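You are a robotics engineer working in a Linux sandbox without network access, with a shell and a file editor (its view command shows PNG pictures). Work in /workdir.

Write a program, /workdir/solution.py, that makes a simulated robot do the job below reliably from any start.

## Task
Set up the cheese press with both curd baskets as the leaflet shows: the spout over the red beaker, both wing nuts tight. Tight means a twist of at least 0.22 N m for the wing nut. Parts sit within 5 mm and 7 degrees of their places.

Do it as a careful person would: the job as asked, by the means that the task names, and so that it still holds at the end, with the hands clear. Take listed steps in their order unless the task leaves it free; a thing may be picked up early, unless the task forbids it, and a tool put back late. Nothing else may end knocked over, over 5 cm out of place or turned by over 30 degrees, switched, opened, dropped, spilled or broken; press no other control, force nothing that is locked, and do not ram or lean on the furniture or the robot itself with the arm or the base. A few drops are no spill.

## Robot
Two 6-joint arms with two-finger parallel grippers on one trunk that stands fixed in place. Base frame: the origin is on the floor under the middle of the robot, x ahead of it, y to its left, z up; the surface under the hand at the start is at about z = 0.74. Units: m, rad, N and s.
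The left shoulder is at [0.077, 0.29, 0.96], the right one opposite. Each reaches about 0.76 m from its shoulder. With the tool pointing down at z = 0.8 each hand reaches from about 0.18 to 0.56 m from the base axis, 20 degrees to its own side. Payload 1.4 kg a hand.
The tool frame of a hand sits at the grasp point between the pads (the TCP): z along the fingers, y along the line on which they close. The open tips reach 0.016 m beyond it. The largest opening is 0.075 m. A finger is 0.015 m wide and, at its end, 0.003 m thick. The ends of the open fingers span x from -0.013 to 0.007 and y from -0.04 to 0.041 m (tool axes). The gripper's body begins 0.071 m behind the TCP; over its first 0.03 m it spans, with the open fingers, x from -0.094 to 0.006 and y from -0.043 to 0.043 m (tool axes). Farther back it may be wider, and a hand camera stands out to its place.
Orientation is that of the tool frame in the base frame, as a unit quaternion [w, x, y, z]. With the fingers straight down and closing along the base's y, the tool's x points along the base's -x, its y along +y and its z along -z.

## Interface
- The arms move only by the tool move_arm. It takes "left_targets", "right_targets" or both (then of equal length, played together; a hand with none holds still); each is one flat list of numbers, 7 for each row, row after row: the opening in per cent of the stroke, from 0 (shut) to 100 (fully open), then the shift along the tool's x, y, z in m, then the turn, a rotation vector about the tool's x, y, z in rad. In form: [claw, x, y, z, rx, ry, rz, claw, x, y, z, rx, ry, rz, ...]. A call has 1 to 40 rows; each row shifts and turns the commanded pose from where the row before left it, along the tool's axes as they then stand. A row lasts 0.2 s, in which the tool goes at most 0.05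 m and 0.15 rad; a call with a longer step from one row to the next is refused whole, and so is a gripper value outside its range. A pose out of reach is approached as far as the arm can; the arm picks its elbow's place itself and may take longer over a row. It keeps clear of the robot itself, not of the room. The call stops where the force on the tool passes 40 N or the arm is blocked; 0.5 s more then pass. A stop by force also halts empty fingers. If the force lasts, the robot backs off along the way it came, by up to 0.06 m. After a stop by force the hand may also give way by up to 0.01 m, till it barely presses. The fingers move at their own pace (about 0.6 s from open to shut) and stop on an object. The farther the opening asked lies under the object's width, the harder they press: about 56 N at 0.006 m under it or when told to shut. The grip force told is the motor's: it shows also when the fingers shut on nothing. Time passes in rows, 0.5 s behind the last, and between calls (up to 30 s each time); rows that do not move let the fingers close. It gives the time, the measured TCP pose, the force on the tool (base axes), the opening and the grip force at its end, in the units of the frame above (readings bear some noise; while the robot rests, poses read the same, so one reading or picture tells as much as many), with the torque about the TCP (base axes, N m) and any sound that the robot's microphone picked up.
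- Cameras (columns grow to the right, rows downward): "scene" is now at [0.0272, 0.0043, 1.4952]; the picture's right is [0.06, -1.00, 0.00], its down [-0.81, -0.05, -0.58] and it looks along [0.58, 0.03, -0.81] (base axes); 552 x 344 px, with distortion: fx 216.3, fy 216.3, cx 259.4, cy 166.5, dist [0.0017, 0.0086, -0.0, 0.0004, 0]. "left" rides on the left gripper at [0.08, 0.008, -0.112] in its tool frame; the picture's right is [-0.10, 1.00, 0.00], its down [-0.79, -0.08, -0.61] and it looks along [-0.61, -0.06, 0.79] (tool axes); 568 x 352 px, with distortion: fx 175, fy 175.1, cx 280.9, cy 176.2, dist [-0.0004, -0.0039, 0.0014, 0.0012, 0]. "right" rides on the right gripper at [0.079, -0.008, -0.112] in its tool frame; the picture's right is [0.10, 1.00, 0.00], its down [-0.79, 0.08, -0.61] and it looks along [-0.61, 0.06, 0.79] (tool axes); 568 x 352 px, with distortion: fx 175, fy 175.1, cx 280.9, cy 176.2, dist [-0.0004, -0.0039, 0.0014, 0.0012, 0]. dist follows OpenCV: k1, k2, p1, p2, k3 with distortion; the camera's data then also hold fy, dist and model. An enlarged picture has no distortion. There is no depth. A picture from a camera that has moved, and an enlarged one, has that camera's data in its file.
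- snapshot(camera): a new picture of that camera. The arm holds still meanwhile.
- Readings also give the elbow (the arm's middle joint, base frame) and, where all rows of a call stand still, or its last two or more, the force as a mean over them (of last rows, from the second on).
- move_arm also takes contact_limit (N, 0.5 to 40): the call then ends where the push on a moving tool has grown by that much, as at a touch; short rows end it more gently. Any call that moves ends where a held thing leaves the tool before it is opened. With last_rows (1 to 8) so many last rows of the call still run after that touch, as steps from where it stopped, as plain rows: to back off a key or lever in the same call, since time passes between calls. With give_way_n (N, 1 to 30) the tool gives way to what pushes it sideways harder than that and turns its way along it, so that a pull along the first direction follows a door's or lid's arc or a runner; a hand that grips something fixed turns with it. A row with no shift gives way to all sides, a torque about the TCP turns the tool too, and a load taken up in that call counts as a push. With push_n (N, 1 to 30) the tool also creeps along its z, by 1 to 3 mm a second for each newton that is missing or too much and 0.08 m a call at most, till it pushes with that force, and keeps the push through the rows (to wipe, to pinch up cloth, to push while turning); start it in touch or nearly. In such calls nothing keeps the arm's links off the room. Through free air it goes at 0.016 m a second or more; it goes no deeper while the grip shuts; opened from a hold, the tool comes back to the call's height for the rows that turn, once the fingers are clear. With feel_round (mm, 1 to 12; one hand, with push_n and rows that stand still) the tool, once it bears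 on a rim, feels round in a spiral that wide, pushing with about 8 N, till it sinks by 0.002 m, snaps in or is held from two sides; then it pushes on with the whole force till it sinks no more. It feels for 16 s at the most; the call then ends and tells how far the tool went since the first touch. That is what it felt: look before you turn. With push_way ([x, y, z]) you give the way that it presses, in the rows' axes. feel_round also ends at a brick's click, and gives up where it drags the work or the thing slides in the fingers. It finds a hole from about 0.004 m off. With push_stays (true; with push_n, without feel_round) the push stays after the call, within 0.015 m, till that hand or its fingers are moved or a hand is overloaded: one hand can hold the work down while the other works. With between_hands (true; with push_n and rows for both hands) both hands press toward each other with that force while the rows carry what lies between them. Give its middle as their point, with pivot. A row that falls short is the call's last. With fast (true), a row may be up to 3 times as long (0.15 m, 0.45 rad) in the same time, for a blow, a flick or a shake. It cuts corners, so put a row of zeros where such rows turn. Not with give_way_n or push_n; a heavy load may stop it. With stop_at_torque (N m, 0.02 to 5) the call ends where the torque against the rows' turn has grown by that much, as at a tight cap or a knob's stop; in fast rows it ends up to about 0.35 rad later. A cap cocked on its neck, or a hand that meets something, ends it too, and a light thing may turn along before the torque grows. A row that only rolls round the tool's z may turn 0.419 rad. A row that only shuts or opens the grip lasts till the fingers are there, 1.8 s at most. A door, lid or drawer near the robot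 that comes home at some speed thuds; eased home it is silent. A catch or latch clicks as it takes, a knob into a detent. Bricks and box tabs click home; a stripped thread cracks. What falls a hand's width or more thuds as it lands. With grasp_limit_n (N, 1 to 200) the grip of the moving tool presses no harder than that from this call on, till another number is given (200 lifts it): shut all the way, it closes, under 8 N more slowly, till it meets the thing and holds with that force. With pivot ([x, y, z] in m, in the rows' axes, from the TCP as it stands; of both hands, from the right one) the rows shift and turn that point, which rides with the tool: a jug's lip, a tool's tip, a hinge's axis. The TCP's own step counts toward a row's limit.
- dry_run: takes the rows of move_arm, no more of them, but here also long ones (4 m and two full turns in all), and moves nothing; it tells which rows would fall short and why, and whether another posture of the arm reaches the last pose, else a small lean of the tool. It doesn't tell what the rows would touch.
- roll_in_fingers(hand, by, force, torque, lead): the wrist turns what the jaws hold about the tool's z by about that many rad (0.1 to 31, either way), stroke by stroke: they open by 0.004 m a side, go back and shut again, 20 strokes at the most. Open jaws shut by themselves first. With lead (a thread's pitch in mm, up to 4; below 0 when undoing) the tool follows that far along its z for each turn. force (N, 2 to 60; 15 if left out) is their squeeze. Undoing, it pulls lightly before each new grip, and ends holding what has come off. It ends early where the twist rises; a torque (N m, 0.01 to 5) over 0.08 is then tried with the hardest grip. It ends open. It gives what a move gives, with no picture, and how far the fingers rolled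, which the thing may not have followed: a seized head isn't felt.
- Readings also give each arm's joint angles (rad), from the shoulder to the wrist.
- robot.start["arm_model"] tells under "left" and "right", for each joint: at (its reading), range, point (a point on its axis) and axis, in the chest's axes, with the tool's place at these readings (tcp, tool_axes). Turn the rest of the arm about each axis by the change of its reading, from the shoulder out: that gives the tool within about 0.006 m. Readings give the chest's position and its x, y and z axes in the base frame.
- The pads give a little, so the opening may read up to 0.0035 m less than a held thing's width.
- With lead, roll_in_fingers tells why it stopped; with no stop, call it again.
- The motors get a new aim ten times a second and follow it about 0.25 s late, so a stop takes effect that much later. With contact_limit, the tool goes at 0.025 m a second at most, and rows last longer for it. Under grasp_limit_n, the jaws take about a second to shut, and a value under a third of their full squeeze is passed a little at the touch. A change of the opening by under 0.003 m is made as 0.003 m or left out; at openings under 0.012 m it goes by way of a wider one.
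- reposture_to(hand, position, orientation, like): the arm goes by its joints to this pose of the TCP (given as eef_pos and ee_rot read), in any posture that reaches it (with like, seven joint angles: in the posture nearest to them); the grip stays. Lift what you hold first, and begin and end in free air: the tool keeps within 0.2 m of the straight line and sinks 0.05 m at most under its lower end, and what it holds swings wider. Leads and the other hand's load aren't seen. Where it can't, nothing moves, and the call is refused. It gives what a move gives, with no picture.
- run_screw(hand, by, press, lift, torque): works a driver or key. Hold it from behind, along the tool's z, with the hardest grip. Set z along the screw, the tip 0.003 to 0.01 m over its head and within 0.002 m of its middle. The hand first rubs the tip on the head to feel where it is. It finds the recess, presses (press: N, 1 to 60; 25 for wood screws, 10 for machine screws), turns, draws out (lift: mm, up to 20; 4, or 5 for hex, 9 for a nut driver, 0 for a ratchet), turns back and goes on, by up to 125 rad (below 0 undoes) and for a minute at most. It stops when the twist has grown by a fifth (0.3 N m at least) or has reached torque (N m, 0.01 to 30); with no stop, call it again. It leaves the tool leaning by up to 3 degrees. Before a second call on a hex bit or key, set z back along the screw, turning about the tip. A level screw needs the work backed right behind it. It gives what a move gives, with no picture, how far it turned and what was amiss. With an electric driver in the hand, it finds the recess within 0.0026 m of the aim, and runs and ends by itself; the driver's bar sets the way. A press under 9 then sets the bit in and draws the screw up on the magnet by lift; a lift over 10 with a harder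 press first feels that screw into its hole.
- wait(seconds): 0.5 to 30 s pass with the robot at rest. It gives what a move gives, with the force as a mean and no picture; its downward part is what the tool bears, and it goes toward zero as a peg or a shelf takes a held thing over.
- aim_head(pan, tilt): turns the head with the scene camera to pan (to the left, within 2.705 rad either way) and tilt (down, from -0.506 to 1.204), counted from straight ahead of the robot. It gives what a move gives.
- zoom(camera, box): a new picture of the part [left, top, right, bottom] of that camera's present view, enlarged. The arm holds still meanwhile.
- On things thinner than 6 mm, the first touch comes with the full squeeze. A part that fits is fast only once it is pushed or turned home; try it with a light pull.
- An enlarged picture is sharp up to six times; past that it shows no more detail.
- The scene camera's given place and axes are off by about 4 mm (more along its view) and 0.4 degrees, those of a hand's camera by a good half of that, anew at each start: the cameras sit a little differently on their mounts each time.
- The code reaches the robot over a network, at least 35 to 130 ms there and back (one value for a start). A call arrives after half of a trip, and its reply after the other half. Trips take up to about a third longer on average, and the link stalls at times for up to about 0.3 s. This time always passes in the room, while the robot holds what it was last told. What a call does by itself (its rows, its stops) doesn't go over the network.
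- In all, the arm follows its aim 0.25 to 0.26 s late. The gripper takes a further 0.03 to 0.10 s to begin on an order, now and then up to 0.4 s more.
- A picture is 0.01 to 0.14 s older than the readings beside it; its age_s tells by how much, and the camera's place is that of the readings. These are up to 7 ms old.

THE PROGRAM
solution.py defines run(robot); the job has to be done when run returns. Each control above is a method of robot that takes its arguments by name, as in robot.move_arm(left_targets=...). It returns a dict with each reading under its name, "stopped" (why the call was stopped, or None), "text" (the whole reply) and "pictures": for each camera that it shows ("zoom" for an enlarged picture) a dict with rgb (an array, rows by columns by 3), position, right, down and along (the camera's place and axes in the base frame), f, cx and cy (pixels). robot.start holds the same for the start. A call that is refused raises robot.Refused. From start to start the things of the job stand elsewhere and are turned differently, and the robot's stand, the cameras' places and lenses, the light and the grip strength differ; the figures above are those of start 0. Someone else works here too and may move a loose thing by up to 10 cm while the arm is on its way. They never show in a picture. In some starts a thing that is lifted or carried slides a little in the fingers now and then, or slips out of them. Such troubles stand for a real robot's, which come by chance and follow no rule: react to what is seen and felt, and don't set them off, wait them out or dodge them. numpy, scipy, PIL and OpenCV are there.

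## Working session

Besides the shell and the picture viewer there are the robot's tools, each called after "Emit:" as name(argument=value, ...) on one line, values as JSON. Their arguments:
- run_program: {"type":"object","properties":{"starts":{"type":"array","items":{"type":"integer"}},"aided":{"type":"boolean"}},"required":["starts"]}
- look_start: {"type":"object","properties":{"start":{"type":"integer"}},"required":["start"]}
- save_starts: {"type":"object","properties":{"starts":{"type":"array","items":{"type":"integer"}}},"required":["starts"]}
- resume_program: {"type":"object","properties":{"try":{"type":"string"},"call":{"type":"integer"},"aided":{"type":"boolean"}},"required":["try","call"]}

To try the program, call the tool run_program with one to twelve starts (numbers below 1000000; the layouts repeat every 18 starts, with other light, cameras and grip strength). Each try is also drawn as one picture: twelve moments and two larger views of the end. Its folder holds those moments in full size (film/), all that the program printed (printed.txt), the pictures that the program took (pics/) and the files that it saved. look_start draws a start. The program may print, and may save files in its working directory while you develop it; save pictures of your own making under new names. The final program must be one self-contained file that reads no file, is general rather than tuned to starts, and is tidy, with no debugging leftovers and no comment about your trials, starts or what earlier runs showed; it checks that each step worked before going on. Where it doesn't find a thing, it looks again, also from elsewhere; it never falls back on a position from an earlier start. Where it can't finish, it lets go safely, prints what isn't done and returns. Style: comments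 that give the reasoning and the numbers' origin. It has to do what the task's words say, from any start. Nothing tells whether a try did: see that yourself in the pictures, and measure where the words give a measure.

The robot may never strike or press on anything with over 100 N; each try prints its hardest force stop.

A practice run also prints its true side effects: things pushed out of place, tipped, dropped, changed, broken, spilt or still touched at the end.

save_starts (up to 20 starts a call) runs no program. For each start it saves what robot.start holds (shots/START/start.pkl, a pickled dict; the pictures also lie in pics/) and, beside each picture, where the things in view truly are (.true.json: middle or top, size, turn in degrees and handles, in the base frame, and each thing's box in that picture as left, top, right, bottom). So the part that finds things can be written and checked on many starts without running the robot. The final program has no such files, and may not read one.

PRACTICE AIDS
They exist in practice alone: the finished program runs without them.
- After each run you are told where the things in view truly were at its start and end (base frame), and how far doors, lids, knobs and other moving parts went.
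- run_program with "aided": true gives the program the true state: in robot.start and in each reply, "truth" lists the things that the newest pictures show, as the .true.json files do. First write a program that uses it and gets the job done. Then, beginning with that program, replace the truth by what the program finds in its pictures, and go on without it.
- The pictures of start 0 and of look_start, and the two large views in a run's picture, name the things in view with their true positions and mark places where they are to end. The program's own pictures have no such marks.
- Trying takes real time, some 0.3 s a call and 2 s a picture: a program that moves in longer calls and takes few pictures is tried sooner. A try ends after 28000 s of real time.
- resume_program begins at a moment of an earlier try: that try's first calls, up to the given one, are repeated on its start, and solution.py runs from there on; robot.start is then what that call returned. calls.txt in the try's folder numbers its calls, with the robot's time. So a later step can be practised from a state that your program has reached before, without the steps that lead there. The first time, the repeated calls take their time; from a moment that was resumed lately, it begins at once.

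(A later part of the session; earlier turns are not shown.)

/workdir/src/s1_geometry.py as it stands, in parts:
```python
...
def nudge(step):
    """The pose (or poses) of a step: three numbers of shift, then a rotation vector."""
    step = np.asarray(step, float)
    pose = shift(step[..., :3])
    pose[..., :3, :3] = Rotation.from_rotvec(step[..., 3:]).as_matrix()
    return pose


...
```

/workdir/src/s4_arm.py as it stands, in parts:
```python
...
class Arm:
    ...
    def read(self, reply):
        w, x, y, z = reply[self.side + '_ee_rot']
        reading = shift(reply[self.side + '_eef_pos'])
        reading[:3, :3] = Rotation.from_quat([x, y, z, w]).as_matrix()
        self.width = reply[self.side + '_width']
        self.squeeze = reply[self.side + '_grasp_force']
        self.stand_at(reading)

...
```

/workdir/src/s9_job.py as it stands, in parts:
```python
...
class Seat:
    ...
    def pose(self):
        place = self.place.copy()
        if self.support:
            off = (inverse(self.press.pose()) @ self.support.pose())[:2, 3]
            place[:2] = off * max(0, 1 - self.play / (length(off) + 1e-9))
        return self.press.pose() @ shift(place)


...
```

```bash
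cd /workdir; cat src/s5_vision.py src/s6_world.py
```

```text
# ---------------------------------------------------------------------------- vision

DIRECTIONS = 8      # edge directions that the rough search tells apart
RANDOM = np.random.default_rng(0)   # all searches draw from this, so a run can be repeated


def camera_pose(data):
    pose = shift(data['position'])
    axes = np.array([data['right'], data['down'], data['along']], float).T
    pose[:3, :3] = Rotation.from_matrix(axes).as_matrix()
    return pose


class Camera(Frame):
    """The scene camera, or the one on an arm.  The mounts' doubts are those of the task."""

    def __init__(self, robot, belief, data, arm=None):
        self.robot, self.arm = robot, arm
        self.name = arm.side if arm else 'scene'
        self.f, self.centre = data['f'], np.array([data['cx'], data['cy']])
        self.size = np.array(data['rgb'].shape[1::-1])
        if arm:
            self.mount = (shift([0.0795, 0.00777 * arm.sign, -0.112])
                          @ spin(Z, (90 + 5.58 * arm.sign) * DEG) @ spin(X, -37.73 * DEG))
            # The pictures' places and the tool's readings differ by a constant millimetre.
            self.bias = shift((arm.reading @ self.mount - camera_pose(data))[:3, 3])
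            super().__init__(belief, arm, self.mount, sigmas(2, 3, 0.25, 0.25))
        else:
            super().__init__(belief, None, camera_pose(data), sigmas(4, 6, 0.4, 0.4))

    def pixels(self, points):
        """Where points of the base frame lie in the plain view; those behind it lie far off."""
        local = carry(inverse(self.pose()), points)
        return self.f * local[..., :2] / local[..., 2:].clip(0.01) + self.centre

    def enlarge(self, low, high):
        """A picture of the view's part between these pixels, as large as is still of use."""
        least = 1 / 4 if self.arm else 1 / 6
        low, high = np.clip([low, high], 0, self.size)
        half = self.size * np.clip(((high - low) / self.size).max(), least, 1) / 2
        middle = np.clip((low + high) / 2, half, self.size - half)
        corners = [int(round(value)) for value in (*(middle - half), *(middle + half))]
        data = self.robot.zoom(camera=self.name, box=corners)['pictures']['zoom']
        if self.arm:
            self.arm.stand_at(self.bias @ camera_pose(data) @ inverse(self.mount))
        return Picture(self, data['rgb'], data['f'], (data['cx'], data['cy']))


class Picture:
    """An undistorted picture, with the edge measures that fitting needs."""

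    def __init__(self, camera, rgb, f, centre):
        self.camera, self.rgb, self.f, self.centre = camera, rgb, f, np.array(centre)
        self.size = np.array(rgb.shape[1::-1])
        self.smooth = cv2.GaussianBlur(rgb.astype(np.float32), (0, 0), 0.8)
        self.slopes = [cv2.Sobel(self.smooth, -1, *order, scale=1 / 8)
                       for order in ((1, 0), (0, 1))]
        # An edge counts half where its slope is three times the picture's usual one.
        self.knee = max(3, 3 * np.median(length(self.slopes[0][::4, ::4])))
        self.pyramid = []

    def project(self, points):
        """Pixels of points that are given in the camera's axes."""
        return self.f * points[..., :2] / points[..., 2:].clip(0.01) + self.centre

    def inside(self, pixels, border=4):
        return np.all((pixels > border) & (pixels < self.size - 1 - border), -1)

    def strength(self, slope):
        return slope ** 2 / (slope ** 2 + self.knee ** 2)

    def edge_map(self, level):
        """For each direction: the strongest edge across it within 2 ** level pixels or so."""
        if not self.pyramid:
            dx, dy = self.slopes
            xx, xy, yy = (np.einsum('...i,...i->...', a, b) for a, b in ((dx, dx), (dx, dy),
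                                                                          (dy, dy)))
            power = self.strength(np.sqrt(xx + yy))
            normal = np.arctan2(2 * xy, xx - yy) / 2
            self.pyramid.append(np.stack([
                power * np.cos(normal - np.float32(k * np.pi / DIRECTIONS)) ** 6
                for k in range(DIRECTIONS)], -1))
        while len(self.pyramid) <= level:
            self.pyramid.append(cv2.dilate(self.pyramid[-1], np.ones((3, 3)))[::2, ::2].copy())
        return cv2.GaussianBlur(self.pyramid[level], (3, 3), 0)

    def nearest_edges(self, pixels, normals, reach):
        """How far along each normal the best edge lies, and how strong it is."""
        steps = np.arange(-reach - 1, reach + 1.1, 0.5)
        profile = 0
        for aside in (-1.5, 0, 1.5):
            grid = ((pixels + aside * normals[:, ::-1] * [1, -1])[:, None]
                    + steps[:, None] * normals[:, None]).astype(np.float32)
            profile = profile + cv2.remap(self.smooth, grid, None, cv2.INTER_LINEAR,
                                          borderMode=cv2.BORDER_REPLICATE) / 3
        slope = length(profile[:, 2:] - profile[:, :-2])
        before, here, after, steps = slope[:, :-2], slope[:, 1:-1], slope[:, 2:], steps[2:-2]
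        peaks = (here >= before) & (here > after)
        merit = peaks * np.sqrt(here.clip(0, 8 * self.knee)) * np.exp(-(steps / reach) ** 2)
        best = np.arange(len(pixels)), merit.argmax(1)
        curve = np.minimum(before[best] - 2 * here[best] + after[best], -1e-6)
        offset = steps[best[1]] + (0.25 * (before[best] - after[best]) / curve).clip(-0.5, 0.5)
        return offset, self.strength(here[best]) * peaks[best]


class Fit:
    """Fits a model's visible edge points to a picture, near an expected pose."""

    def __init__(self, picture, expected, doubt, outline):
        self.picture, self.expected = picture, expected
        self.doubt = doubt + np.eye(6) * 1e-12
        self.prior = np.linalg.inv(self.doubt)
        self.points, self.tangents, self.edges = outline
        self.distance = np.median(carry(expected, self.points)[:, 2])
        # The models are good to about 0.15 mm, the edges' places to under a pixel.
        self.blur = np.hypot(0.6, 0.15 * MM * picture.f / self.distance)
        trials = [self.refine(pose) for pose in self.rough_poses()]
        _, self.score, self.pose = max(trials, key=lambda trial: trial[0])

    def linearise(self, pose):
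        """The points' pixels, the edges' normals, and the pixels' change for a small step."""
        local = carry(pose, self.points)
        pixels = self.picture.project(local)
        slope = np.concatenate([np.broadcast_to(np.eye(2), (len(local), 2, 2)),
                                -local[:, :2, None] / local[:, 2:, None]], 2)
        slope = (slope * (self.picture.f / local[:, 2:, None])) @ pose[:3, :3]
        along = (slope @ self.tangents[..., None])[..., 0]
        normals = along[:, ::-1] * [-1, 1] / (length(along)[:, None] + 1e-9)
        return pixels, normals, np.concatenate([slope, np.cross(self.points[:, None], slope)], 2)

    def rough_poses(self):
        """Draws poses from the doubt and narrows them down on ever finer edge maps."""
        pixels, normals, moves = (part[::len(self.points) // 120 + 1]
                                  for part in self.linearise(self.expected))
        across = np.einsum('ni,nij->nj', normals, moves)
        stiffness = across.T @ across / len(across)
        direction = np.round(np.arctan2(normals[:, 1], normals[:, 0]) * DIRECTIONS / np.pi)
        spread = np.sqrt(np.trace(stiffness @ self.doubt))
        steps = np.zeros((1, 6))
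        scatter = 2 * self.doubt
        for level in range(int(np.clip(np.log2(spread / 3 + 1e-9), 0, 4)), -1, -1):
            fresh = RANDOM.normal(size=(1500, 6)) @ np.linalg.cholesky(scatter).T
            steps = np.concatenate([steps, steps[np.arange(1500) % len(steps)] + fresh])
            strengths = self.picture.edge_map(level)
            at = np.rint((pixels + np.einsum('nij,kj->kni', moves, steps, optimize=True))
                         / 2 ** level).astype(int).clip(0, np.array(strengths.shape[1::-1]) - 1)
            merit = strengths[at[..., 1], at[..., 0], direction.astype(int) % DIRECTIONS].mean(1)
            ranked = steps[np.argsort(self.penalty(steps) - merit)[:300]]
            kept = []
            while len(ranked) and len(kept) < (12 if level else 5):
                kept.append(ranked[0])
                apart = ranked - ranked[0]
                ranked = ranked[((apart @ stiffness) * apart).sum(1) > (1.5 * 2 ** level) ** 2]
            steps = np.array(kept)
            scatter = np.linalg.inv(self.prior / 2 + stiffness / (0.8 * 2 ** level) ** 2)
        return self.expected @ nudge(np.concatenate([steps, np.zeros((1, 6))]))

    def penalty(self, steps):
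        """A pose five standard deviations off has to match a twentieth of its edges better."""
        return 0.002 * ((steps @ self.prior) * steps).sum(-1)

    def residuals(self, pose, reach):
        pixels, normals, moves = self.linearise(pose)
        offset, strength = self.picture.nearest_edges(pixels, normals, reach)
        return np.einsum('ni,nij->nj', normals, moves), offset, strength

    def refine(self, pose):
        for reach in (5, 4, 3, 3):
            jacobian, offset, strength = self.residuals(pose, reach)
            so_far, step = gap(self.expected, pose), np.zeros(6)
            for _ in range(4):
                miss = (offset - jacobian @ step) / (self.blur * reach / 3)
                weighted = jacobian.T * (strength / (1 + miss ** 2) ** 1.5)
                step = np.linalg.solve(weighted @ jacobian + self.prior,
                                       weighted @ offset - self.prior @ so_far)
            pose = pose @ nudge(step)
        score = np.mean(strength * np.exp(-0.5 * ((offset - jacobian @ step) / self.blur) ** 2))
        return score - self.penalty(gap(self.expected, pose)), score, pose

    def evidence(self):
        """Information and pull at the fitted pose.

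        Each edge as a whole may lie off by the blur, and no fit is trusted below 0.1 mm and
        0.1 degrees; without that, hundreds of points would claim far too much.
        """
        jacobian, offset, strength = self.residuals(self.pose, 3)
        weight = strength / (1 + (offset / self.blur) ** 2) ** 1.5 / 0.6 ** 2
        both = np.column_stack([jacobian, offset])
        member = self.edges == np.unique(self.edges)[:, None]
        sums = member @ (both * weight[:, None])
        normal = (both.T * weight) @ both - sums.T / (member @ weight + 2 / self.blur ** 2) @ sums
        floor = np.diag(sigmas(0.1, 0.1, 0.1, 0.1) ** 2)
        capped = np.linalg.solve(np.eye(6) + normal[:6, :6] @ floor, normal[:6])
        return capped[:, :6], capped[:, 6]


# ---------------------------------------------------------------------------- world

FAR = 0.05      # clearances are told apart only up to here


class World:
    """The belief with its members: looking at things, and keeping clear of them."""

    def __init__(self, robot):
        self.robot = robot
        self.belief = Belief()
        self.arms = [Arm(robot, self.belief, side) for side in ('left', 'right')]
        for arm in self.arms:
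            arm.camera = Camera(robot, self.belief, robot.start['pictures'][arm.side], arm)
        # With the head set so, the whole table is in view; it stays, so its errors stay too.
        robot.aim_head(pan=0.1, tilt=0.9)
        self.scene = Camera(robot, self.belief, robot.snapshot(camera='scene')['pictures']['scene'])
        self.things = []
        self.add(CHASSIS, rise(TABLE), sigmas(0, 0, 0, 0))

    def add(self, model, pose, sigma):
        self.things.append(Thing(self.belief, model, pose, sigma))
        return self.things[-1]

    def hidden(self, points, eye, ignore=(), arms=None):
        """Which points are hidden from the eye, by things or by the arms."""
        hidden = np.zeros(len(points), bool)
        rays = points - eye
        reach = length(rays)
        rays /= reach[:, None]

        def crossed(centres, radii):
            along = (rays @ (centres - eye).T).clip(0, reach[:, None])
            return length(eye + along[..., None] * rays[:, None] - centres) < radii

        for arm in self.arms if arms is None else arms:
            centres, radii = arm.balls(arm.joints, arm.width, LIMBS + SHOULDER)
            others = length(centres - eye) > 0.04   # not the camera's own case and stalk
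            hidden |= crossed(centres[others], radii[others] + 2.5 * MM).any(1)
        for thing in self.things:
            pose, model = thing.pose(), thing.model
            if thing not in ignore and crossed(carry(pose, model.middle)[None], model.radius).any():
                back = inverse(pose)
                hidden |= model.hides(carry(back, points), carry(back, eye))
        return hidden

    def outline(self, camera, thing, picture=None):
        """The thing's edge points in the camera's view or in a picture, and their share of all."""
        pose, eye = thing.pose(), camera.pose()[:3, 3]
        outline = thing.model.outline(carry(inverse(pose), eye), (picture or camera).f)
        points = carry(pose, outline[0])
        if picture:
            seen = picture.inside(picture.project(carry(inverse(camera.pose()), points)))
        else:
            pixels = camera.pixels(points)
            seen = np.all((pixels > 0) & (pixels < camera.size), 1)
        seen[seen] = ~self.hidden(points[seen], eye, [thing])
        return [part[seen][::seen.sum() // 500 + 1] for part in outline], seen.mean()

    def look(self, camera, things, around=None):
        """Takes one picture of the things, or of the points given, and learns from it.

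        Returns each thing's score (the share of its edges found), or None if it is out of view.
        """
        if around is None:
            around = np.concatenate([carry(thing.pose(), self.outline(camera, thing)[0][0])
                                     for thing in things])
        if len(around) < 2:
            return [None] * len(things)
        pixels = camera.pixels(around)
        doubt = self.belief.doubt(camera, things[0])
        margin = 3 + 2 * camera.f * np.sqrt(np.trace(doubt[:3, :3])) / length(
            around.mean(0) - camera.pose()[:3, 3])
        picture = camera.enlarge(pixels.min(0) - margin, pixels.max(0) + margin)
        return [self.recognise(picture, thing) for thing in things]

    def fit(self, picture, thing):
        outline, _ = self.outline(picture.camera, thing, picture)
        if len(outline[0]) < 18:
            return None
        return Fit(picture, self.belief.relative(picture.camera, thing)[0],
                   self.belief.doubt(picture.camera, thing), outline)

    def recognise(self, picture, thing):
        fit = self.fit(picture, thing)
        if fit and fit.score > FOUND:
            self.belief.fuse(picture.camera, thing, fit.pose, *fit.evidence())
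        return fit and fit.score

    def clearance(self, centres, radii, things):
        """For each row of balls: the least distance to these things, up to FAR."""
        least = np.full(centres.shape[:-1], FAR) + radii
        for thing in things:
            pose, model = thing.pose(), thing.model
            near = length(centres - carry(pose, model.middle)) < model.radius + least
            if near.any():
                distance = model.distance(carry(inverse(pose), centres[near]))
                least[near] = np.minimum(least[near], distance)
        return (least - radii).min(-1)

    def room(self, arm, joints, width):
        """Clearance of the arm and of what it holds, in each of these postures."""
        centres, radii = arm.balls(joints, width)
        if arm.held:
            load = arm.held.model.hull
            centres = np.concatenate([centres, carry(arm.links(joints)[-1] @ arm.held.local,
                                                     load)], 1)
            radii = np.r_[radii, np.full(len(load), 2 * MM)]
        room = self.clearance(centres, radii, [t for t in self.things if t is not arm.held])
        room = np.minimum(room, (centres[..., 2] - radii).min(1) - TABLE)
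        other = self.arms[arm is self.arms[0]]
        for centre, radius in zip(*(part[2 * len(FINGER) - 1::2]
                                    for part in other.balls(other.joints, other.width, LIMBS + SHOULDER))):
            if length(centres[:, 0] - centre).min() < 0.45:
                room = np.minimum(room, (length(centres - centre) - radii).min(1) - radius - 0.02)
        return room

    def route(self, arm, goal):
        """Postures from here to the goal and the room at each, by a tree from either end."""
        width = arm.width if arm.held else max(arm.width, arm.opening)
        ends = np.array([arm.aim(), goal])
        end_room = self.room(arm, ends, width)
        lean = tilt(arm.links(ends)[-1] @ arm.held.local).max() if arm.held else None

        def passable(joints):
            # Near the ends there cannot be more room than at them.
            eased = end_room - 2 * MM + 0.12 * travel_cost(joints[:, None], ends)
            good = self.room(arm, joints, width) > np.minimum(wanted * MM, eased.min(1))
            if arm.held:
                good &= tilt(arm.links(joints)[-1] @ arm.held.local) < lean + 15 * DEG
            return good

        def between(a, b):
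            return np.linspace(a, b, int(travel_cost(a, b) / 0.012) + 2)[1:]

        def joined(a, b):
            return passable(between(a, b)[::4]).all() and passable(between(a, b)).all()

        trees = [[ends[0]]], [[ends[1]]]    # each entry is a chain of postures from that end
        for wanted in (25, 25, 18, 12, 12, 8, 8):
            fresh = self.waypoints(arm, ends)
            fresh = fresh[passable(fresh)][:40]
            for node in [goal, *fresh[travel_cost(fresh[:, None], ends).sum(1).argsort()]]:
                chains = []
                for tree in trees:
                    nearest = sorted(tree[1:], key=lambda chain: travel_cost(chain[-1], node))
                    chain = next((c for c in tree[:1] + nearest[:3] if joined(c[-1], node)), None)
                    if chain:
                        tree.append(chain + [node])
                        chains.append(chain)
                if len(chains) == 2:
                    stops = chains[0] + [node] + chains[1][::-1]
                    path = np.concatenate([between(a, b) for a, b in zip(stops, stops[1:])])
                    return path, self.room(arm, path, width)
        raise Trouble(f'the {arm.side} arm finds no free way')

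    def waypoints(self, arm, ends, count=400):
        """Random postures above and between the ends, which keep a load level."""
        tools = arm.links(ends)[-1][RANDOM.integers(2, size=count)]
        places = arm.links(ends[0] + RANDOM.beta(0.4, 0.4, (count, 1)) * (ends[1] - ends[0]))[-1]
        scatter = RANDOM.uniform(0, 1, count) ** 1.5
        tools = spin(Z, RANDOM.normal(0, 1.2 * scatter)) @ tools
        if not arm.held:
            tools = tools @ spin(Y, RANDOM.normal(0, 0.6 * scatter))
        tools[:, :3, 3] = places[:, :3, 3] + RANDOM.normal(0, 0.1, (count, 3)) * scatter[:, None]
        tools[:, 2, 3] += RANDOM.uniform(0, 0.25, count)
        # From a tight place the way out is mostly straight up.
        above = rise(RANDOM.uniform(0.01, 0.05) * np.arange(1, 5))[:, None] @ arm.links(ends)[-1]
        joints = arm.solve(np.concatenate([*above, tools]))
        return joints[leeway(joints) > 0.02]

    def travel(self, arm, goal):
        """Takes the arm to a tool pose or to joint readings, slower where there is less room."""
        goal = arm.solve(goal) if np.ndim(goal) == 2 else np.asarray(goal, float)
        arm.lead[:] = 0
        path, room = self.route(arm, goal)
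        # The arm cuts corners by about a third of a row, as it follows 0.25 s late.
        arm.follow(path, np.clip(0.8 * room, 8 * MM, 30 * MM if arm.held else 40 * MM))


FOUND = 0.4
```

```bash
cd /workdir; cat src/s7_grasps.py src/s9_job.py; cat dev/hooks.py dev/lib.py dev/truth.py dev/plan_test.py; cat solution.py
```

```text
# ---------------------------------------------------------------------------- grasps
# A tool that points straight down reaches only 0.37 m at the rods' height, so every pinch comes
# in many leans about its closing line, which stays level.

LEANS = np.arange(-30, 61, 10) * DEG
HOVER = 0.04    # the hand comes and goes by this much straight up


class Pinch:
    """A family of grasps on one kind of part, as tool poses in the part's axes.

    tools has one row for each turn that leaves the part looking the same, so a part taken by
    one entry of a column may be set down by any other.  widths (mm) bound the opening that
    tells of a good hold.  A scraping pinch first sets the fingertips on the table.
    """

    def __init__(self, model, tools, symmetry, widths, opening, force=200, burden=0, scrapes=False):
        self.widths, self.opening = np.multiply(widths, MM), opening * MM
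        self.force, self.burden, self.scrapes = force, burden, scrapes
        self.round = symmetry > 2
        balls = hand_balls(self.opening)
        tools = tools.reshape(-1, 4, 4)
        free = [(model.distance(carry(tool, balls[:, :3])) - balls[:, 3]).min() > 1 * MM
                for tool in tools]
        self.tools = spin(Z, np.arange(symmetry) * 2 * np.pi / symmetry)[:, None] @ tools[free]


def pinches_at(places, floor, headings=(0,)):
    """Tool poses over the places (mm), with the fingers' lowest corner at the floor's height."""
    leaning = spin(Y, -LEANS) @ DOWN @ shift(-PAD)
    leaning = rise(floor * MM - carry(leaning, TIP_CORNERS)[..., 2].min(1)) @ leaning
    places = shift([(x * MM, y * MM, 0) for x, y in places])
    return places[:, None, None] @ spin(Z, np.multiply(headings, DEG))[:, None] @ leaning


def rim_pinch(model, radius, floor, symmetry=36, **options):
    tools = pinches_at([(0, radius)], floor, (0, 180))
    if symmetry == 1:
        tools = spin(Z, np.arange(0, 360, 10) * DEG)[:, None, None, None] @ tools
    return Pinch(model, tools, symmetry, (0.3, 8), 18, **options)


def all_round(height, line, slants=(0,)):
    """Tool poses all round a closing line at this height (mm) on the nut's axis.

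    The pinch lies near the fingers' leading corner, so that they stay off the table.
    """
    return (rise(height * MM) @ line @ spin(Y, np.arange(0, 360, 10) * DEG)[:, None]
            @ spin(Z, np.multiply(slants, DEG)) @ shift([-3 * MM, 0, -12 * MM]))


ACROSS_WINGS, ALONG_THREAD = spin(Z, np.pi / 2), spin(X, np.array([[[90]], [[-90]]]) * DEG)
PINCHES = {
    BEAKER: [Pinch(BEAKER, pinches_at([(0, 0)], 16), 36, (39, 47), 60, force=15),
             rim_pinch(BEAKER, 21, 22, force=15, burden=0.5)],
    TRAY: [rim_pinch(TRAY, 53.7, 7, symmetry=1)],
    PLATE: [rim_pinch(PLATE, 53.7, 14)],
    BASKET: [rim_pinch(BASKET, 46, 36)],
    FOLLOWER: [Pinch(FOLLOWER, pinches_at([(0, 0)], 15), 36, (37, 46), 58)],
    BAR: [Pinch(BAR, pinches_at([(x, 0) for x in (-15, 0, 15)], 4), 2, (30, 37), 52),
          Pinch(BAR, pinches_at([(x, 0) for x in (-40, 40)], 4), 2, (30, 37), 52, burden=0.5)],
    WASHER: [Pinch(WASHER, pinches_at([(0, 0)], -4), 36, (18, 26), 36, force=25),
             Pinch(WASHER, pinches_at([(0, 0)], 1.5), 36, (18, 26), 36, force=25, burden=3,
                   scrapes=True)],
    NUT: [Pinch(NUT, all_round(15.5, ACROSS_WINGS), 2, (38, 47), 58, force=35),
          Pinch(NUT, all_round(10, ALONG_THREAD), 2, (8, 24), 42, force=35, burden=1)]}


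def hand_room(world, arm, joints, opening, ignore):
    """The hand's clearance from all but one thing; negative where it would touch the table."""
    centres, radii = arm.balls(joints, opening)
    # The fingertips are placed to a millimetre; parts farther from them need more room.
    radii = radii + np.r_[(0.016 - hand_balls(0)[:, 2]) / 20, [0.01] * 10].clip(0, 0.01)
    room = np.full(len(joints), -1.0)
    above = (centres[..., 2] - radii).min(1) > TABLE
    room[above] = world.clearance(centres[above], radii,
                                  [thing for thing in world.things if thing is not ignore])
    return room


def hand_costs(world, arm, tools, opening, ignore, hover):
    """How awkward each tool pose is, from reach, room and lean; infinite where it will not do."""
    shape, tools = tools.shape[:-2], tools.reshape(-1, 4, 4)
    costs = np.full(len(tools), np.inf)
    joints = arm.solve(np.stack([tools, rise(hover) @ tools]))
    slack = leeway(joints).min(0)
    fit = np.flatnonzero(slack > 0.04)
    room = np.minimum(*(hand_room(world, arm, level[fit], opening, ignore) for level in joints))
    lean = np.arccos(-tools[fit, 2, 2].clip(-1, 1))
    costs[fit] = np.where(room > 1 * MM, 0.06 / slack[fit] + 3 * MM / room.clip(1 * MM)
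                          + lean ** 2 + (tools[fit, 2, 0] > 0.1) * 0.3, np.inf)
    return costs.reshape(shape)


class Station:
    """A pose of a part, with the best grasp of each column there, for both arms.

    The part may arrive tipped about the closing line by any of the tips.
    """

    def __init__(self, world, thing, pose, hover=HOVER, tips=(0,)):
        self.pose, self.costs, self.tools = pose, {}, {}
        tips = np.multiply(tips, DEG)[:, None, None]
        for pinch in PINCHES[thing.model]:
            tools = (nudge(tips[..., None] * pinch.tools[..., :3, 1] @ np.eye(3, 6, 3))
                     @ pinch.tools)
            for arm in world.arms:
                costs = hand_costs(world, arm, pose @ tools, pinch.opening, thing, hover)
                costs = (costs + 10 * tips ** 2 + pinch.burden / 2).reshape(-1, costs.shape[-1])
                best = costs.argmin(0), np.arange(costs.shape[1])
                self.costs[arm, pinch] = costs[best]
                self.tools[arm, pinch] = tools.reshape(*costs.shape, 4, 4)[best]


class Carry:
    """The cheapest way to take a part from one station to another in one grasp."""

    def __init__(self, start, end):
        totals = {key: start.costs[key] + end.costs[key] for key in start.costs}
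        key = self.arm, self.pinch = min(totals, key=lambda key: totals[key].min())
        column = totals[key].argmin()
        self.cost, self.tool = totals[key][column], start.tools[key][column]
        self.turn = end.tools[key][column] @ inverse(self.tool)     # with which the part arrives


HAND_OVER = 4   # the cost of one more grasp, on the scale of hand_costs


def next_station(start, end, spots):
    """The next station on the cheapest way from start to end, by way of any of the spots."""
    stations = [start, *spots, end]
    costs = np.array([np.concatenate(list(station.costs.values())) for station in stations])
    legs = np.array([(row + costs).min(1) for row in costs]) + HAND_OVER
    total, before = dijkstra(legs, indices=len(stations) - 1, return_predecessors=True)
    return stations[before[0]] if np.isfinite(total[0]) else None
# ---------------------------------------------------------------------------- the job

class Seat:
    """Where a part is to go.  Lengths are given in mm.

    place is in the press's axes.  The part has a close fit from entry above it, and is let go
    at drop above it.  Inside or on a support it can only be play off that support's middle.
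    """

    def __init__(self, press, place, entry, support=None, play=0, drop=0, rods=()):
        self.press, self.place, self.support = press, np.multiply(place, MM), support
        self.entry, self.play, self.drop, self.rods = entry * MM, play * MM, drop * MM, rods
        self.guides = [support, press] if support else [press]

    def pose(self):
        place = self.place.copy()
        if self.support:
            off = (inverse(self.press.pose()) @ self.support.pose())[:2, 3]
            place[:2] = off * max(0, 1 - self.play / (length(off) + 1e-9))
        return self.press.pose() @ shift(place)


class Job(World):

    def all(self, model):
        return [thing for thing in self.things if thing.model is model]

    def park(self, arm):
        """Swings the arm out to its side, where it hides nothing on the table."""
        self.travel(arm, [1.5 * arm.sign, 0, -0.1, -0.3, 0, 0])

    def unfold(self):
        """Raises both hands straight up, then parks them, before anything has been seen."""
        for arm in self.arms:
            raised = arm.joints - [0, 0.5, 0, 0, 0, 0]
            aside = np.r_[1.5 * arm.sign, raised[1:]]
            for goal in (raised, aside, [1.5 * arm.sign, 0, -0.1, -0.3, 0, 0]):
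                arm.follow(np.linspace(arm.aim(), goal, 20)[1:], 40 * MM)

    def viewpoints(self, arm, point, distance, room, count=600):
        """Random postures in which the arm's camera looks at the point from about that far."""
        bearing = np.arctan2(*(point - arm.foot[:3, 3])[1::-1])
        tools = (spin(Z, bearing + RANDOM.normal(0, 0.6, count))
                 @ spin(Y, -RANDOM.uniform(-0.3, 0.8, count)) @ DOWN
                 @ spin(Z, RANDOM.normal(0, 0.6, count)))
        # The point is to lie in the picture's upper half, which the hand does not fill.
        sight = RANDOM.normal([0, -0.3, 1], [0.25, 0.15, 0], (count, 3))
        sight *= (distance * RANDOM.uniform(0.8, 1.25, count) / length(sight))[:, None]
        tools[:, :3, 3] = point - (tools @ arm.camera.local @ shift(sight))[:, :3, 3]
        joints = arm.solve(tools)
        joints = joints[leeway(joints) > 0.08]
        return joints[self.room(arm, joints, arm.opening) > room] if len(joints) else joints

    def calibrate(self, arm):
        """Learns the arm's errors by looking at the press from where they show most."""
        here = arm.joints
        for view in range(6):
            choices = self.viewpoints(arm, carry(self.press.pose(), [0, 0, 0.08]), 0.32,
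                                      0.049 if view < 2 else 0.035)[:40]
            worth = []
            for joints in choices:
                here, arm.joints = arm.joints, joints
                doubt = self.belief.doubt(arm.camera, self.press).diagonal()
                seen = self.outline(arm.camera, self.press)[1]
                arm.joints = here
                worth.append(np.sqrt(doubt[:3].sum() + 0.04 * doubt[3:].sum()) * seen ** 2
                             / (1 + travel_cost(here, joints)))
            self.travel(arm, choices[np.argmax(worth)])
            self.look(arm.camera, [self.press])

    def pick_up(self, thing, way):
        arm = way.arm

        def tool(height):
            return rise(height) @ thing.pose() @ way.tool

        arm.opening = way.pinch.opening
        self.travel(arm, tool(HOVER))
        for height in (HOVER, 0.022):
            arm.settle(tool(height), within=2 * MM)
            if not (self.look(arm.camera, [thing])[0] or 0) > FOUND:
                raise Trouble(f'the {thing.model.name} is not where it was')
        arm.settle(tool(0.018), within=1 * MM)
        if arm.lower(tool(0), stride=5 * MM) > 3 * MM:
            arm.glide(tool(HOVER))
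            raise Trouble(f'the fingers met something on their way round the {thing.model.name}')
        arm.grip(0, grasp_limit_n=way.pinch.force)
        if not way.pinch.widths[0] < arm.width < way.pinch.widths[1]:
            arm.grip(way.pinch.opening)
            arm.glide(tool(HOVER))
            raise Trouble(f'the fingers missed the {thing.model.name}')
        thing.put(arm, thing.pose(), sigmas(1.5, 1.5, 3, 0 if len(way.pinch.turns) > 2 else 3))
        arm.held = thing
        arm.glide(rise(HOVER) @ arm.pose())
        self.look(arm.camera, [thing])

    def line_up(self, way, seat):
        """Brings the held part just over its seat, seen with it from the hand and the head."""
        arm, thing = way.arm, way.arm.held

        def tool(height):
            return rise(height) @ seat.pose() @ way.turn @ inverse(thing.local)

        self.travel(arm, tool(seat.entry + 0.025))
        for height in (0.022, 0.007):
            arm.settle(tool(seat.entry + height), thing.local[:3, 3], within=1 * MM)
            thing.loosen(sigmas(0.2, 0.2, 0.3, 0))
            tips = [carry(self.press.pose(), [x * MM, 0, ROD_TOP * MM]) for x in seat.rods]
            views = [tip + 0.025 * np.r_[np.eye(3), -np.eye(3)] for tip in tips] or [np.concatenate(
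                [carry(pose, thing.model.hull) for pose in (thing.pose(), seat.pose())])]
            for camera in (arm.camera, self.scene):
                for view in views:
                    self.look(camera, [thing] + seat.guides, around=view)
        arm.settle(tool(seat.entry + 0.004), thing.local[:3, 3], within=0.5 * MM)
        return tool

    def set_down(self, way, seat):
        arm, thing = way.arm, way.arm.held
        tool = self.line_up(way, seat)
        if seat.rods:
            arm.lower(tool(seat.entry - 3 * MM), thing.local[:3, 3], stride=1.5 * MM)
        goal = seat.drop or -3 * MM
        above = arm.lower(tool(goal), thing.local[:3, 3]) + goal
        arm.glide(rise(1 * MM) @ arm.pose())
        pose = rise(-seat.drop) @ thing.pose()
        arm.grip(way.pinch.opening)
        arm.held = None
        arm.lead[:] = 0
        thing.put(self.press, pose, sigmas(1.5, 1.5, 1.5, 0 if len(way.pinch.turns) > 2 else 2))
        arm.glide(rise(HOVER) @ arm.pose())
        for camera in (arm.camera, self.scene):
            self.look(camera, [thing])
        return above
"""Development harness: call counting, logging of fits, checkpoints."""
from truth import *
import lib,time,os,functools,traceback
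class Proxy:
    def __init__(s,robot): s._r=robot;s.n=0;s.start=robot.start;s.Refused=robot.Refused;s.last=robot.start;s.clock=robot.start['clock']
    def __getattr__(s,k):
        if k.startswith('_'): raise AttributeError(k)
        f=getattr(s._r,k)
        def g(**kw):
            r=f(**kw);s.n+=1;s.last=r;s.clock=r.get('clock',s.clock)
            if 'left_eef_pos' in r: s.reading=r
            for line in r.get('text','').splitlines():
                if any(w in line.lower() for w in('sound','heard','thud','click','crack')): say('SOUND',line)
            return r
        return g
    def __getstate__(s): return {'n':s.n}
    def __setstate__(s,d): s.__dict__.update(d)
G={'log':open('log.txt','a') if 'runs' in os.getcwd() else None,'t0':time.time(),'k':0,'fits':[]}
def say(*a): print(f"[{G['robot'].n:4d} {G['robot'].clock:5.0f}s {time.time()-G['t0']:4.0f}]",*a,file=G['log'],flush=True)
def mm(v): return np.round(np.asarray(v)*1e3,1)
def md(g): return f'{mm(g[:3])} {np.degrees(g[3:]).round(1)}'
def overlay(pic,fits):
    im=pic.rgb.copy()
    for f in fits:
        for T,c in((f.expected,(255,0,255)),(f.pose,(0,255,0))):
            for u in pic.project(carry(T,f.points))[::1 if c[1] else 3]: cv2.circle(im,tuple((u*16).astype(int)),12,c,-1,cv2.LINE_AA,4)
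    return im
_fit=World.fit
def fit(self,pic,thing):
    f=_fit(self,pic,thing)
    if not hasattr(pic,'k'): G['k']+=1;pic.k=G['k'];pic.fits=[]
    if f is None: say('  fit',pic.k,pic.camera.name,thing.model.name,'not in view');return f
    g=gap(f.expected,f.pose);pic.fits.append(f);R=thing.pose()[:3,:3]
    say(f'  fit {pic.k} {pic.camera.name} {thing.model.name} n={len(f.points)} sc={f.score:.2f} d={md(np.r_[R@g[:3],R@g[3:]])} chi={np.sqrt(g@f.prior@g):.1f} sig={mm(np.sqrt(f.doubt.diagonal()[:3]))}')
    os.makedirs('fits',exist_ok=True);cv2.imwrite(f'fits/{pic.k:03d}.jpg',overlay(pic,pic.fits)[...,::-1])
    pickle.dump(dict(png=cv2.imencode('.png',pic.rgb)[1],f=pic.f,centre=pic.centre,cam=pic.camera.name,model=thing.model.name,expected=f.expected,pose=f.pose,doubt=f.doubt,outline=(f.points,f.tangents,f.edges),score=f.score,campose=pic.camera.pose(),mount=pic.camera.local,joints=[a.joints for a in self.arms],widths=[a.width for a in self.arms],truth=G['robot'].last.get('truth')),open(f'fits/{pic.k:03d}_{len(pic.fits)}.pkl','wb'))
    return f
World.fit=fit
def wrap(cls,name,fmt):
    f=getattr(cls,name)
    @functools.wraps(f)
    def g(self,*a,**k):
        r=f(self,*a,**k);say(name,fmt(self,r,*a,**k));return r
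    setattr(cls,name,g)
wrap(Arm,'settle',lambda s,r,tool,point=PAD,**k:f'{s.side} miss {mm(s.miss(tool,point))} {np.degrees(length(gap(s.pose(),tool)[3:])):.2f}')
wrap(Arm,'lower',lambda s,r,tool,point=PAD,**k:f'{s.side} above {mm(r)} miss {mm(s.miss(tool,point))} F {G["robot"].last[s.side+"_force"]}')
wrap(Arm,'steer',lambda s,r,tool,point,onward=0:f'      miss {mm(s.miss(rise(onward)@tool,point))} rot {np.degrees(gap(s.pose(),tool)[3:]).round(2)} lead {mm(s.lead[:3])}')
wrap(Arm,'grip',lambda s,r,o,**k:f'{s.side} {mm(o)} -> {mm(s.width)} {s.squeeze}N')
wrap(World,'travel',lambda s,r,arm,goal:f'{arm.side} to {arm.pose()[:3,3].round(3)} q {arm.joints.round(2)}')
def calib(job):
    for a in job.arms: say(a.side,'dq',np.degrees(a.offset).round(1),'sag',mm(a.sag),'foot',mm(a.foot_error),'cam',md(gap(a.camera.mount,a.camera.local)))
def compare(job,only=None):
    G['robot'].snapshot(camera='scene')
    for t in G['robot'].last.get('truth',[]):
        m=NAMES[t['name']]
        if only is not None and m is not only.model or not job.all(m): continue
        th=min(job.all(m),key=lambda th:length(carry(th.pose(),m.middle)-t['centre']))
        if only in(None,th): say('  truth',m.name,'est-true',mm(carry(th.pose(),m.middle)-t['centre']),'true',t['centre'],'tilt',t['tilt'],'est',np.degrees(tilt(th.pose())).round(1),'yaw',t['yaw'])
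def checkpoint(job,name):
    pickle.dump(job,open(f'{name}.pkl','wb'));say('CHECKPOINT',name,'call',job.robot.n)
for _cls in (Model,Pinch):
    def _red(self): 
        for k,v in vars(lib).items():
            if v is self: return (_get,(k,))
        for m,ps in PINCHES.items():
            if self in ps: return (_pinch,(m,ps.index(self)))
    _cls.__reduce__=_red
def _get(k): return getattr(lib,k)
def _pinch(m,i): return PINCHES[m][i]
def begin(robot):
    G['robot']=Proxy(robot);return G['robot']
def resume(robot,path):
    job=pickle.load(open(path,'rb'));n=job.robot.n;job.robot.__init__(robot);job.robot.n=n;G['robot']=job.robot
    for a in job.arms: a.offset,a.sag,a.foot_error,a.play=np.split(a.errors,[6,11,14])
    return job
def seed_from_truth(job,start):
    rng=np.random.default_rng(start)
    for t in layout(start):
        m,T=true_pose(t);rnd=m in(BEAKER,PLATE,BASKET,FOLLOWER,WASHER)
        job.add(m,T,sigmas(2,.3,.3 if m is not NUT else 4,0 if rnd else 1.5))
    job.press=job.all(PRESS)[0]
def which(robot): return int(os.getcwd().split('start')[-1].split('_')[0])

_send=Arm.send
def send(self,joints,**k):
    try: return _send(self,joints,**k)
    finally:
        r=G['robot'].last
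        if G['log']: pickle.dump(dict(n=G['robot'].n,side=self.side,cmd=joints_for(self.foot,self.command),q=self.joints.copy(),held=self.held and self.held.model.name,droop=self.droop(self.joints),mass=self.held and self.held.model.mass,F=r.get(self.side+'_force'),M=r.get(self.side+'_moment'),w=self.width),open('sends.pkl','ab'))
Arm.send=send
def sends(path):
    f=open(path,'rb');out=[]
    while True:
        try: out.append(pickle.load(f))
        except EOFError: return out

def truths(job,names=('wing nut',)):
    r=G['robot'].snapshot(camera='scene')
    for t in r.get('truth',[]):
        if t['name'] in names: say('  TRUTH',{k:v for k,v in t.items() if k not in('box','size','name')})
def shot(job,name,arm,point,r=.04):
    ims=[]
    for cam in (arm.camera,job.scene):
        px=cam.pixels(point+r*np.r_[np.eye(3),-np.eye(3)]);ims.append(cv2.resize(cam.enlarge(px.min(0),px.max(0)).rgb,(568,352)))
    cv2.imwrite(f'shot_{name}.jpg',np.vstack(ims)[...,::-1])
def state(arm,tag=''):
    r=G['robot'].reading;T=arm.pose();A=arm.links(arm.aim())[-1];g=gap(T,A);R=T[:3,:3]
    say(tag,'pad',mm(carry(T,PAD)),'lag',md(np.r_[R@g[:3],R@g[3:]]),'F',r[arm.side+'_force'],'M',r[arm.side+'_moment'],'w',mm(arm.width),'held',mm(arm.held.pose()[:3,3]) if arm.held else '')
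"""The sources as one module, with true line numbers."""
import glob as _glob
for _f in sorted(_glob.glob('/workdir/src/s*.py')): exec(compile(open(_f).read(),_f,'exec'))
np.set_printoptions(suppress=True,linewidth=200,precision=4)
from lib import *
import json,glob,pickle
NAMES={'press base':PRESS,'whey beaker':BEAKER,'spouted tray':TRAY,'drip plate':PLATE,'curd basket':BASKET,'wooden follower':FOLLOWER,'press bar':BAR,'steel washer':WASHER,'wing nut':NUT,'parts board':BOARD,'leaflet':LEAFLET}
def true_pose(t):
    m=NAMES[t['name']];R=spin(Z,t['yaw']*DEG)
    if m is NUT and t['tilt']>45: R=R@spin(X,np.pi/2)
    mid=m.middle.copy()
    if m is LEAFLET: R=R@spin(Z,np.pi)
    T=shift(t['centre'])@R@shift(-mid)
    if abs(T[2,3]-TABLE)<.0015: T[2,3]=TABLE
    return m,T
def layout(i):
    T={}
    for f in sorted(glob.glob(f'/workdir/shots/{i%18}/pics/*.true.json')):
        for t in json.load(open(f))['things']: T[(t['name'],tuple(t['centre']))]=t
    return list(T.values())
class Fake:
    Refused=ValueError
    def __init__(s,i): s.start=pickle.load(open(f'/workdir/shots/{i}/start.pkl','rb'))
    def aim_head(s,**k): pass
    def snapshot(s,camera): return s.start
from truth import *
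import time,sys
SEATS=[(BEAKER,(0,RING_Y,22),3),(TRAY,(0,0,58),7),(BASKET,(0,0,62),14),(FOLLOWER,(0,0,90),24),(PLATE,(0,0,115),7),(BASKET,(0,0,126),14),(FOLLOWER,(0,0,154),24),(BAR,(0,0,186),37),(WASHER,(88,0,213),10),(WASHER,(-88,0,213),10),(NUT,(88,0,212),11),(NUT,(-88,0,212),11)]
def strokes(w,th,p):
    out=[]
    for arm in w.arms:
        best=(0,0)
        for lean in range(10,81,5):
            H=np.arange(-180,180,5)*DEG
            T=shift(p)@spin(Z,H)@shift([-.003,0,.003])@spin(Y,-lean*DEG)@DOWN@shift(-TIP_CORNERS[0])
            q=arm.solve(T);ok=leeway(q)>.03;ok[ok]=hand_room(w,arm,q[ok],.056,th)>2*MM
            run=max(map(len,''.join('#' if x else ' ' for x in ok).split() or ['']))
            if run>best[0]: best=(run,lean)
        out.append(f'{(best[0]-1)*5}@{best[1]}')
    return '/'.join(out)
for i in range(18):
    t0=time.time();w=World(Fake(i))
    for t in layout(i): w.add(*true_pose(t),sigmas(1,1,1,1))
    press=[t for t in w.things if t.model is PRESS][0];done=[];out=[]
    for m,p,entry in SEATS:
        goal=press.pose()@shift(np.array(p)*MM);best=None
        for th in [t for t in w.things if t.model is m and t not in done]:
            a=Station(w,th,th.pose())
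            b=Station(w,th,goal,(entry+18)*MM,(0,-10,10,-20,20) if m is WASHER else (0,)) if m is not NUT else None
            if m is NUT: b=min([Station(w,th,goal@spin(Z,y*DEG),(entry+18)*MM) for y in range(0,180,15)],key=lambda b:Carry(a,b).cost)
            c=Carry(a,b)
            if best is None or c.cost<best[0].cost: best=(c,th,a,b)
        c,th,a,b=best;can=lambda s:''.join(sorted({k[0].side[0] for k in s.costs if np.isfinite(s.costs[k].min())}))
        if c.cost>3 or m in(WASHER,NUT): out.append(f"{m.name[:3]}:"+(f"{c.arm.side[0]}{PINCHES[m].index(c.pinch)} {c.cost:.1f} {np.degrees(np.arcsin(-(b.pose@c.turn@c.tool)[2,0])):.0f}" if c.cost<1e9 else f"[{can(a)}>{can(b)}]"))
        th.local=goal if m is not WASHER else goal@rise(-.009);done.append(th)
    print(i,' '.join(out),'|',[strokes(w,th,th.pose()[:3,3]-[0,0,.005]) for th in done[-2:]],'%.0fs'%(time.time()-t0))
import sys;sys.path.insert(0,'/workdir/dev')
from hooks import *
def run(robot):
    job=resume(robot,'/workdir/runs/018_start1/up.pkl');P=job.press
    th=max(job.all(NUT),key=lambda t:t.pose()[2,3]);arm=job.arms[1]
    th.loosen(sigmas(.3,.3,.3,10));job.look(arm.camera,[th,P])
    lean=30*DEG
    def tool(h,up=0):
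        c=carry(P.pose(),[.088,0,0]);c[2]=th.pose()[2,3]+up
        return shift(c)@spin(Z,h)@shift([-.003,0,.003])@spin(Y,-lean)@DOWN@shift(-TIP_CORNERS[0])
    H=np.arange(180,-180,-5)*DEG;T=np.array([tool(h) for h in H]);ok=leeway(arm.solve(T))>.05
    H=H[ok];say(np.degrees(H[[0,-1]]));first=True;total=0
    for k in range(22):
        psi=heading(th.pose());cands=[h for h in H if abs(wrapped(psi-h,np.pi/2))<5.1*DEG];h=cands[0]
        if first: job.travel(arm,tool(h,.03));arm.glide(tool(h));first=False
        else: arm.sweep(np.array([tool(x) for x in np.linspace(at,h,20)[1:]]),12*MM)
        arm.settle(tool(h),within=1*MM);th.loosen(sigmas(.1,.3,.1,5));job.look(arm.camera,[th,P]);say('psi',np.degrees([psi,heading(th.pose())]).round(),'z',mm(th.local[2,3]))
        arm.grip(0,grasp_limit_n=40)
        if k in(0,1): shot(job,str(k),arm,th.pose()[:3,3])
        out=[];at=h
        while at>H[-1]+.01:
            nxt=max(H[-1],at-15*DEG);arm.sweep(np.array([tool(x) for x in np.linspace(at,nxt,3)[1:]]),12*MM);at=nxt
            r=job.robot.reading;Mz=r['right_moment'][2];out.append(f"{Mz:.2f}/{np.degrees(wrapped(heading(arm.pose()@spin(Z,np.pi/2))-heading(tool(at)@spin(Z,np.pi/2)))):.1f}")
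            if Mz>.45: break
        say(' '.join(out),r['right_force']);total+=h-at
        th.local=th.local@spin(Z,at-h)
        if Mz>.45: state(arm);checkpoint(job,'tight');break
        arm.grip(.058)
        t=job.robot.snapshot(camera='scene')['truth'];say('total',round(np.degrees(total)),[(x['centre'],x['yaw']) for x in t if x['name']=='press bar' or x['name']=='wing nut' and x['centre'][2]>.9])
    arm.glide(arm.pose());arm.grip(.058);arm.glide(rise(.03)@arm.pose());shot(job,'2',arm,th.pose()[:3,3]);truths(job);checkpoint(job,'up')
```

```bash
cd /workdir; python - <<'E'
import re
p='src/s1_geometry.py';s=open(p).read()
s=s.replace("""    pose[..., :3, :3] = Rotation.from_rotvec(step[..., 3:]).as_matrix()
""","""    turns = Rotation.from_rotvec(step[..., 3:].reshape(-1, 3))
    pose[..., :3, :3] = turns.as_matrix().reshape(step.shape[:-1] + (3, 3))
""")
open(p,'w').write(s)
E
sed -i 's/len(way.pinch.turns) > 2/way.pinch.round/' src/s9_job.py; cd dev; time python plan_test.py
```

```text
0 bar:[r>lr] was:l0 2.0 30 was:r0 2.0 30 win:r0 3.7 90 win:[r>lr] | ['230@10/65@65', '230@10/145@45'] 3s
1 was:r0 1.7 20 was:r0 3.0 50 win:r0 1.0 20 win:[r>lr] | ['230@10/160@30', '80@65/70@70'] 3s
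2 was:r0 1.8 20 was:l0 2.1 30 win:r0 2.3 -50 win:[>lr] | ['230@10/155@40', '170@10/95@70'] 3s
3 bar:[r>lr] was:l0 2.5 40 was:r0 2.5 40 win:[lr>l] win:r0 3.0 -50 | ['210@10/50@75', '150@35/135@80'] 2s
4 bar:[r>l] was:l0 2.3 30 was:l0 2.4 40 win:r0 2.5 70 win:l0 3.7 90 | ['115@35/130@80', '165@15/65@75'] 2s
5 was:r0 2.6 40 was:r0 1.7 20 win:r0 2.5 70 win:r0 2.5 -40 | ['235@10/85@75', '135@30/155@15'] 3s
6 bar:[r>r] was:r0 2.4 40 was:r0 3.6 60 win:r0 3.2 90 win:r0 3.7 90 | ['105@70/135@65', '145@50/70@70'] 2s
7 bar:[r>] was:r0 2.4 40 was:r0 3.6 60 win:r0 2.3 70 win:[r>lr] | ['95@70/135@75', '140@65/75@70'] 2s
8 bar:[r>l] was:l0 1.8 20 was:l0 1.8 20 win:l0 2.5 70 win:l0 3.7 90 | ['155@30/130@80', '230@10/55@75'] 2s
9 was:l0 2.4 40 was:r0 1.8 20 win:r0 2.4 70 win:[r>lr] | ['150@30/100@75', '230@10/150@30'] 3s
10 was:r0 1.7 20 was:r0 2.4 40 win:r0 2.5 70 win:[>lr] | ['180@10/225@10', '230@10/85@70'] 3s
11 was:r0 2.4 40 was:r0 3.7 60 win:l0 2.2 -50 win:[l>lr] | ['155@25/135@60', '230@10/65@75'] 2s
12 bar:[r>l] was:l0 2.6 40 was:r0 2.4 40 win:r0 2.3 70 win:r0 2.4 -50 | ['90@35/80@75', '230@10/135@75'] 2s
13 bar:[r>lr] was:r0 4.9 70 was:r0 2.4 40 win:[r>] win:r0 2.6 -50 | ['60@70/55@75', '175@10/135@80'] 2s
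14 bar:[r>lr] was:l0 1.7 20 was:l0 1.7 20 win:r0 2.4 -50 win:[lr>l] | ['230@10/140@70', '235@10/55@75'] 3s
15 bar:[r>lr] was:l0 2.0 30 was:l0 2.1 30 win:l0 2.3 70 win:r0 4.0 80 | ['135@30/130@75', '190@10/55@70'] 2s
16 was:r0 3.5 60 was:r0 2.0 30 win:r0 2.7 70 win:[r>lr] | ['75@75/65@75', '195@10/150@55'] 2s
17 was:l0 2.0 30 was:l0 2.1 30 win:r0 2.3 70 win:r0 2.7 70 | ['230@10/145@60', '235@10/65@75'] 3s
real	0m45.941s
user	1m5.516s
sys	0m0.546s
```

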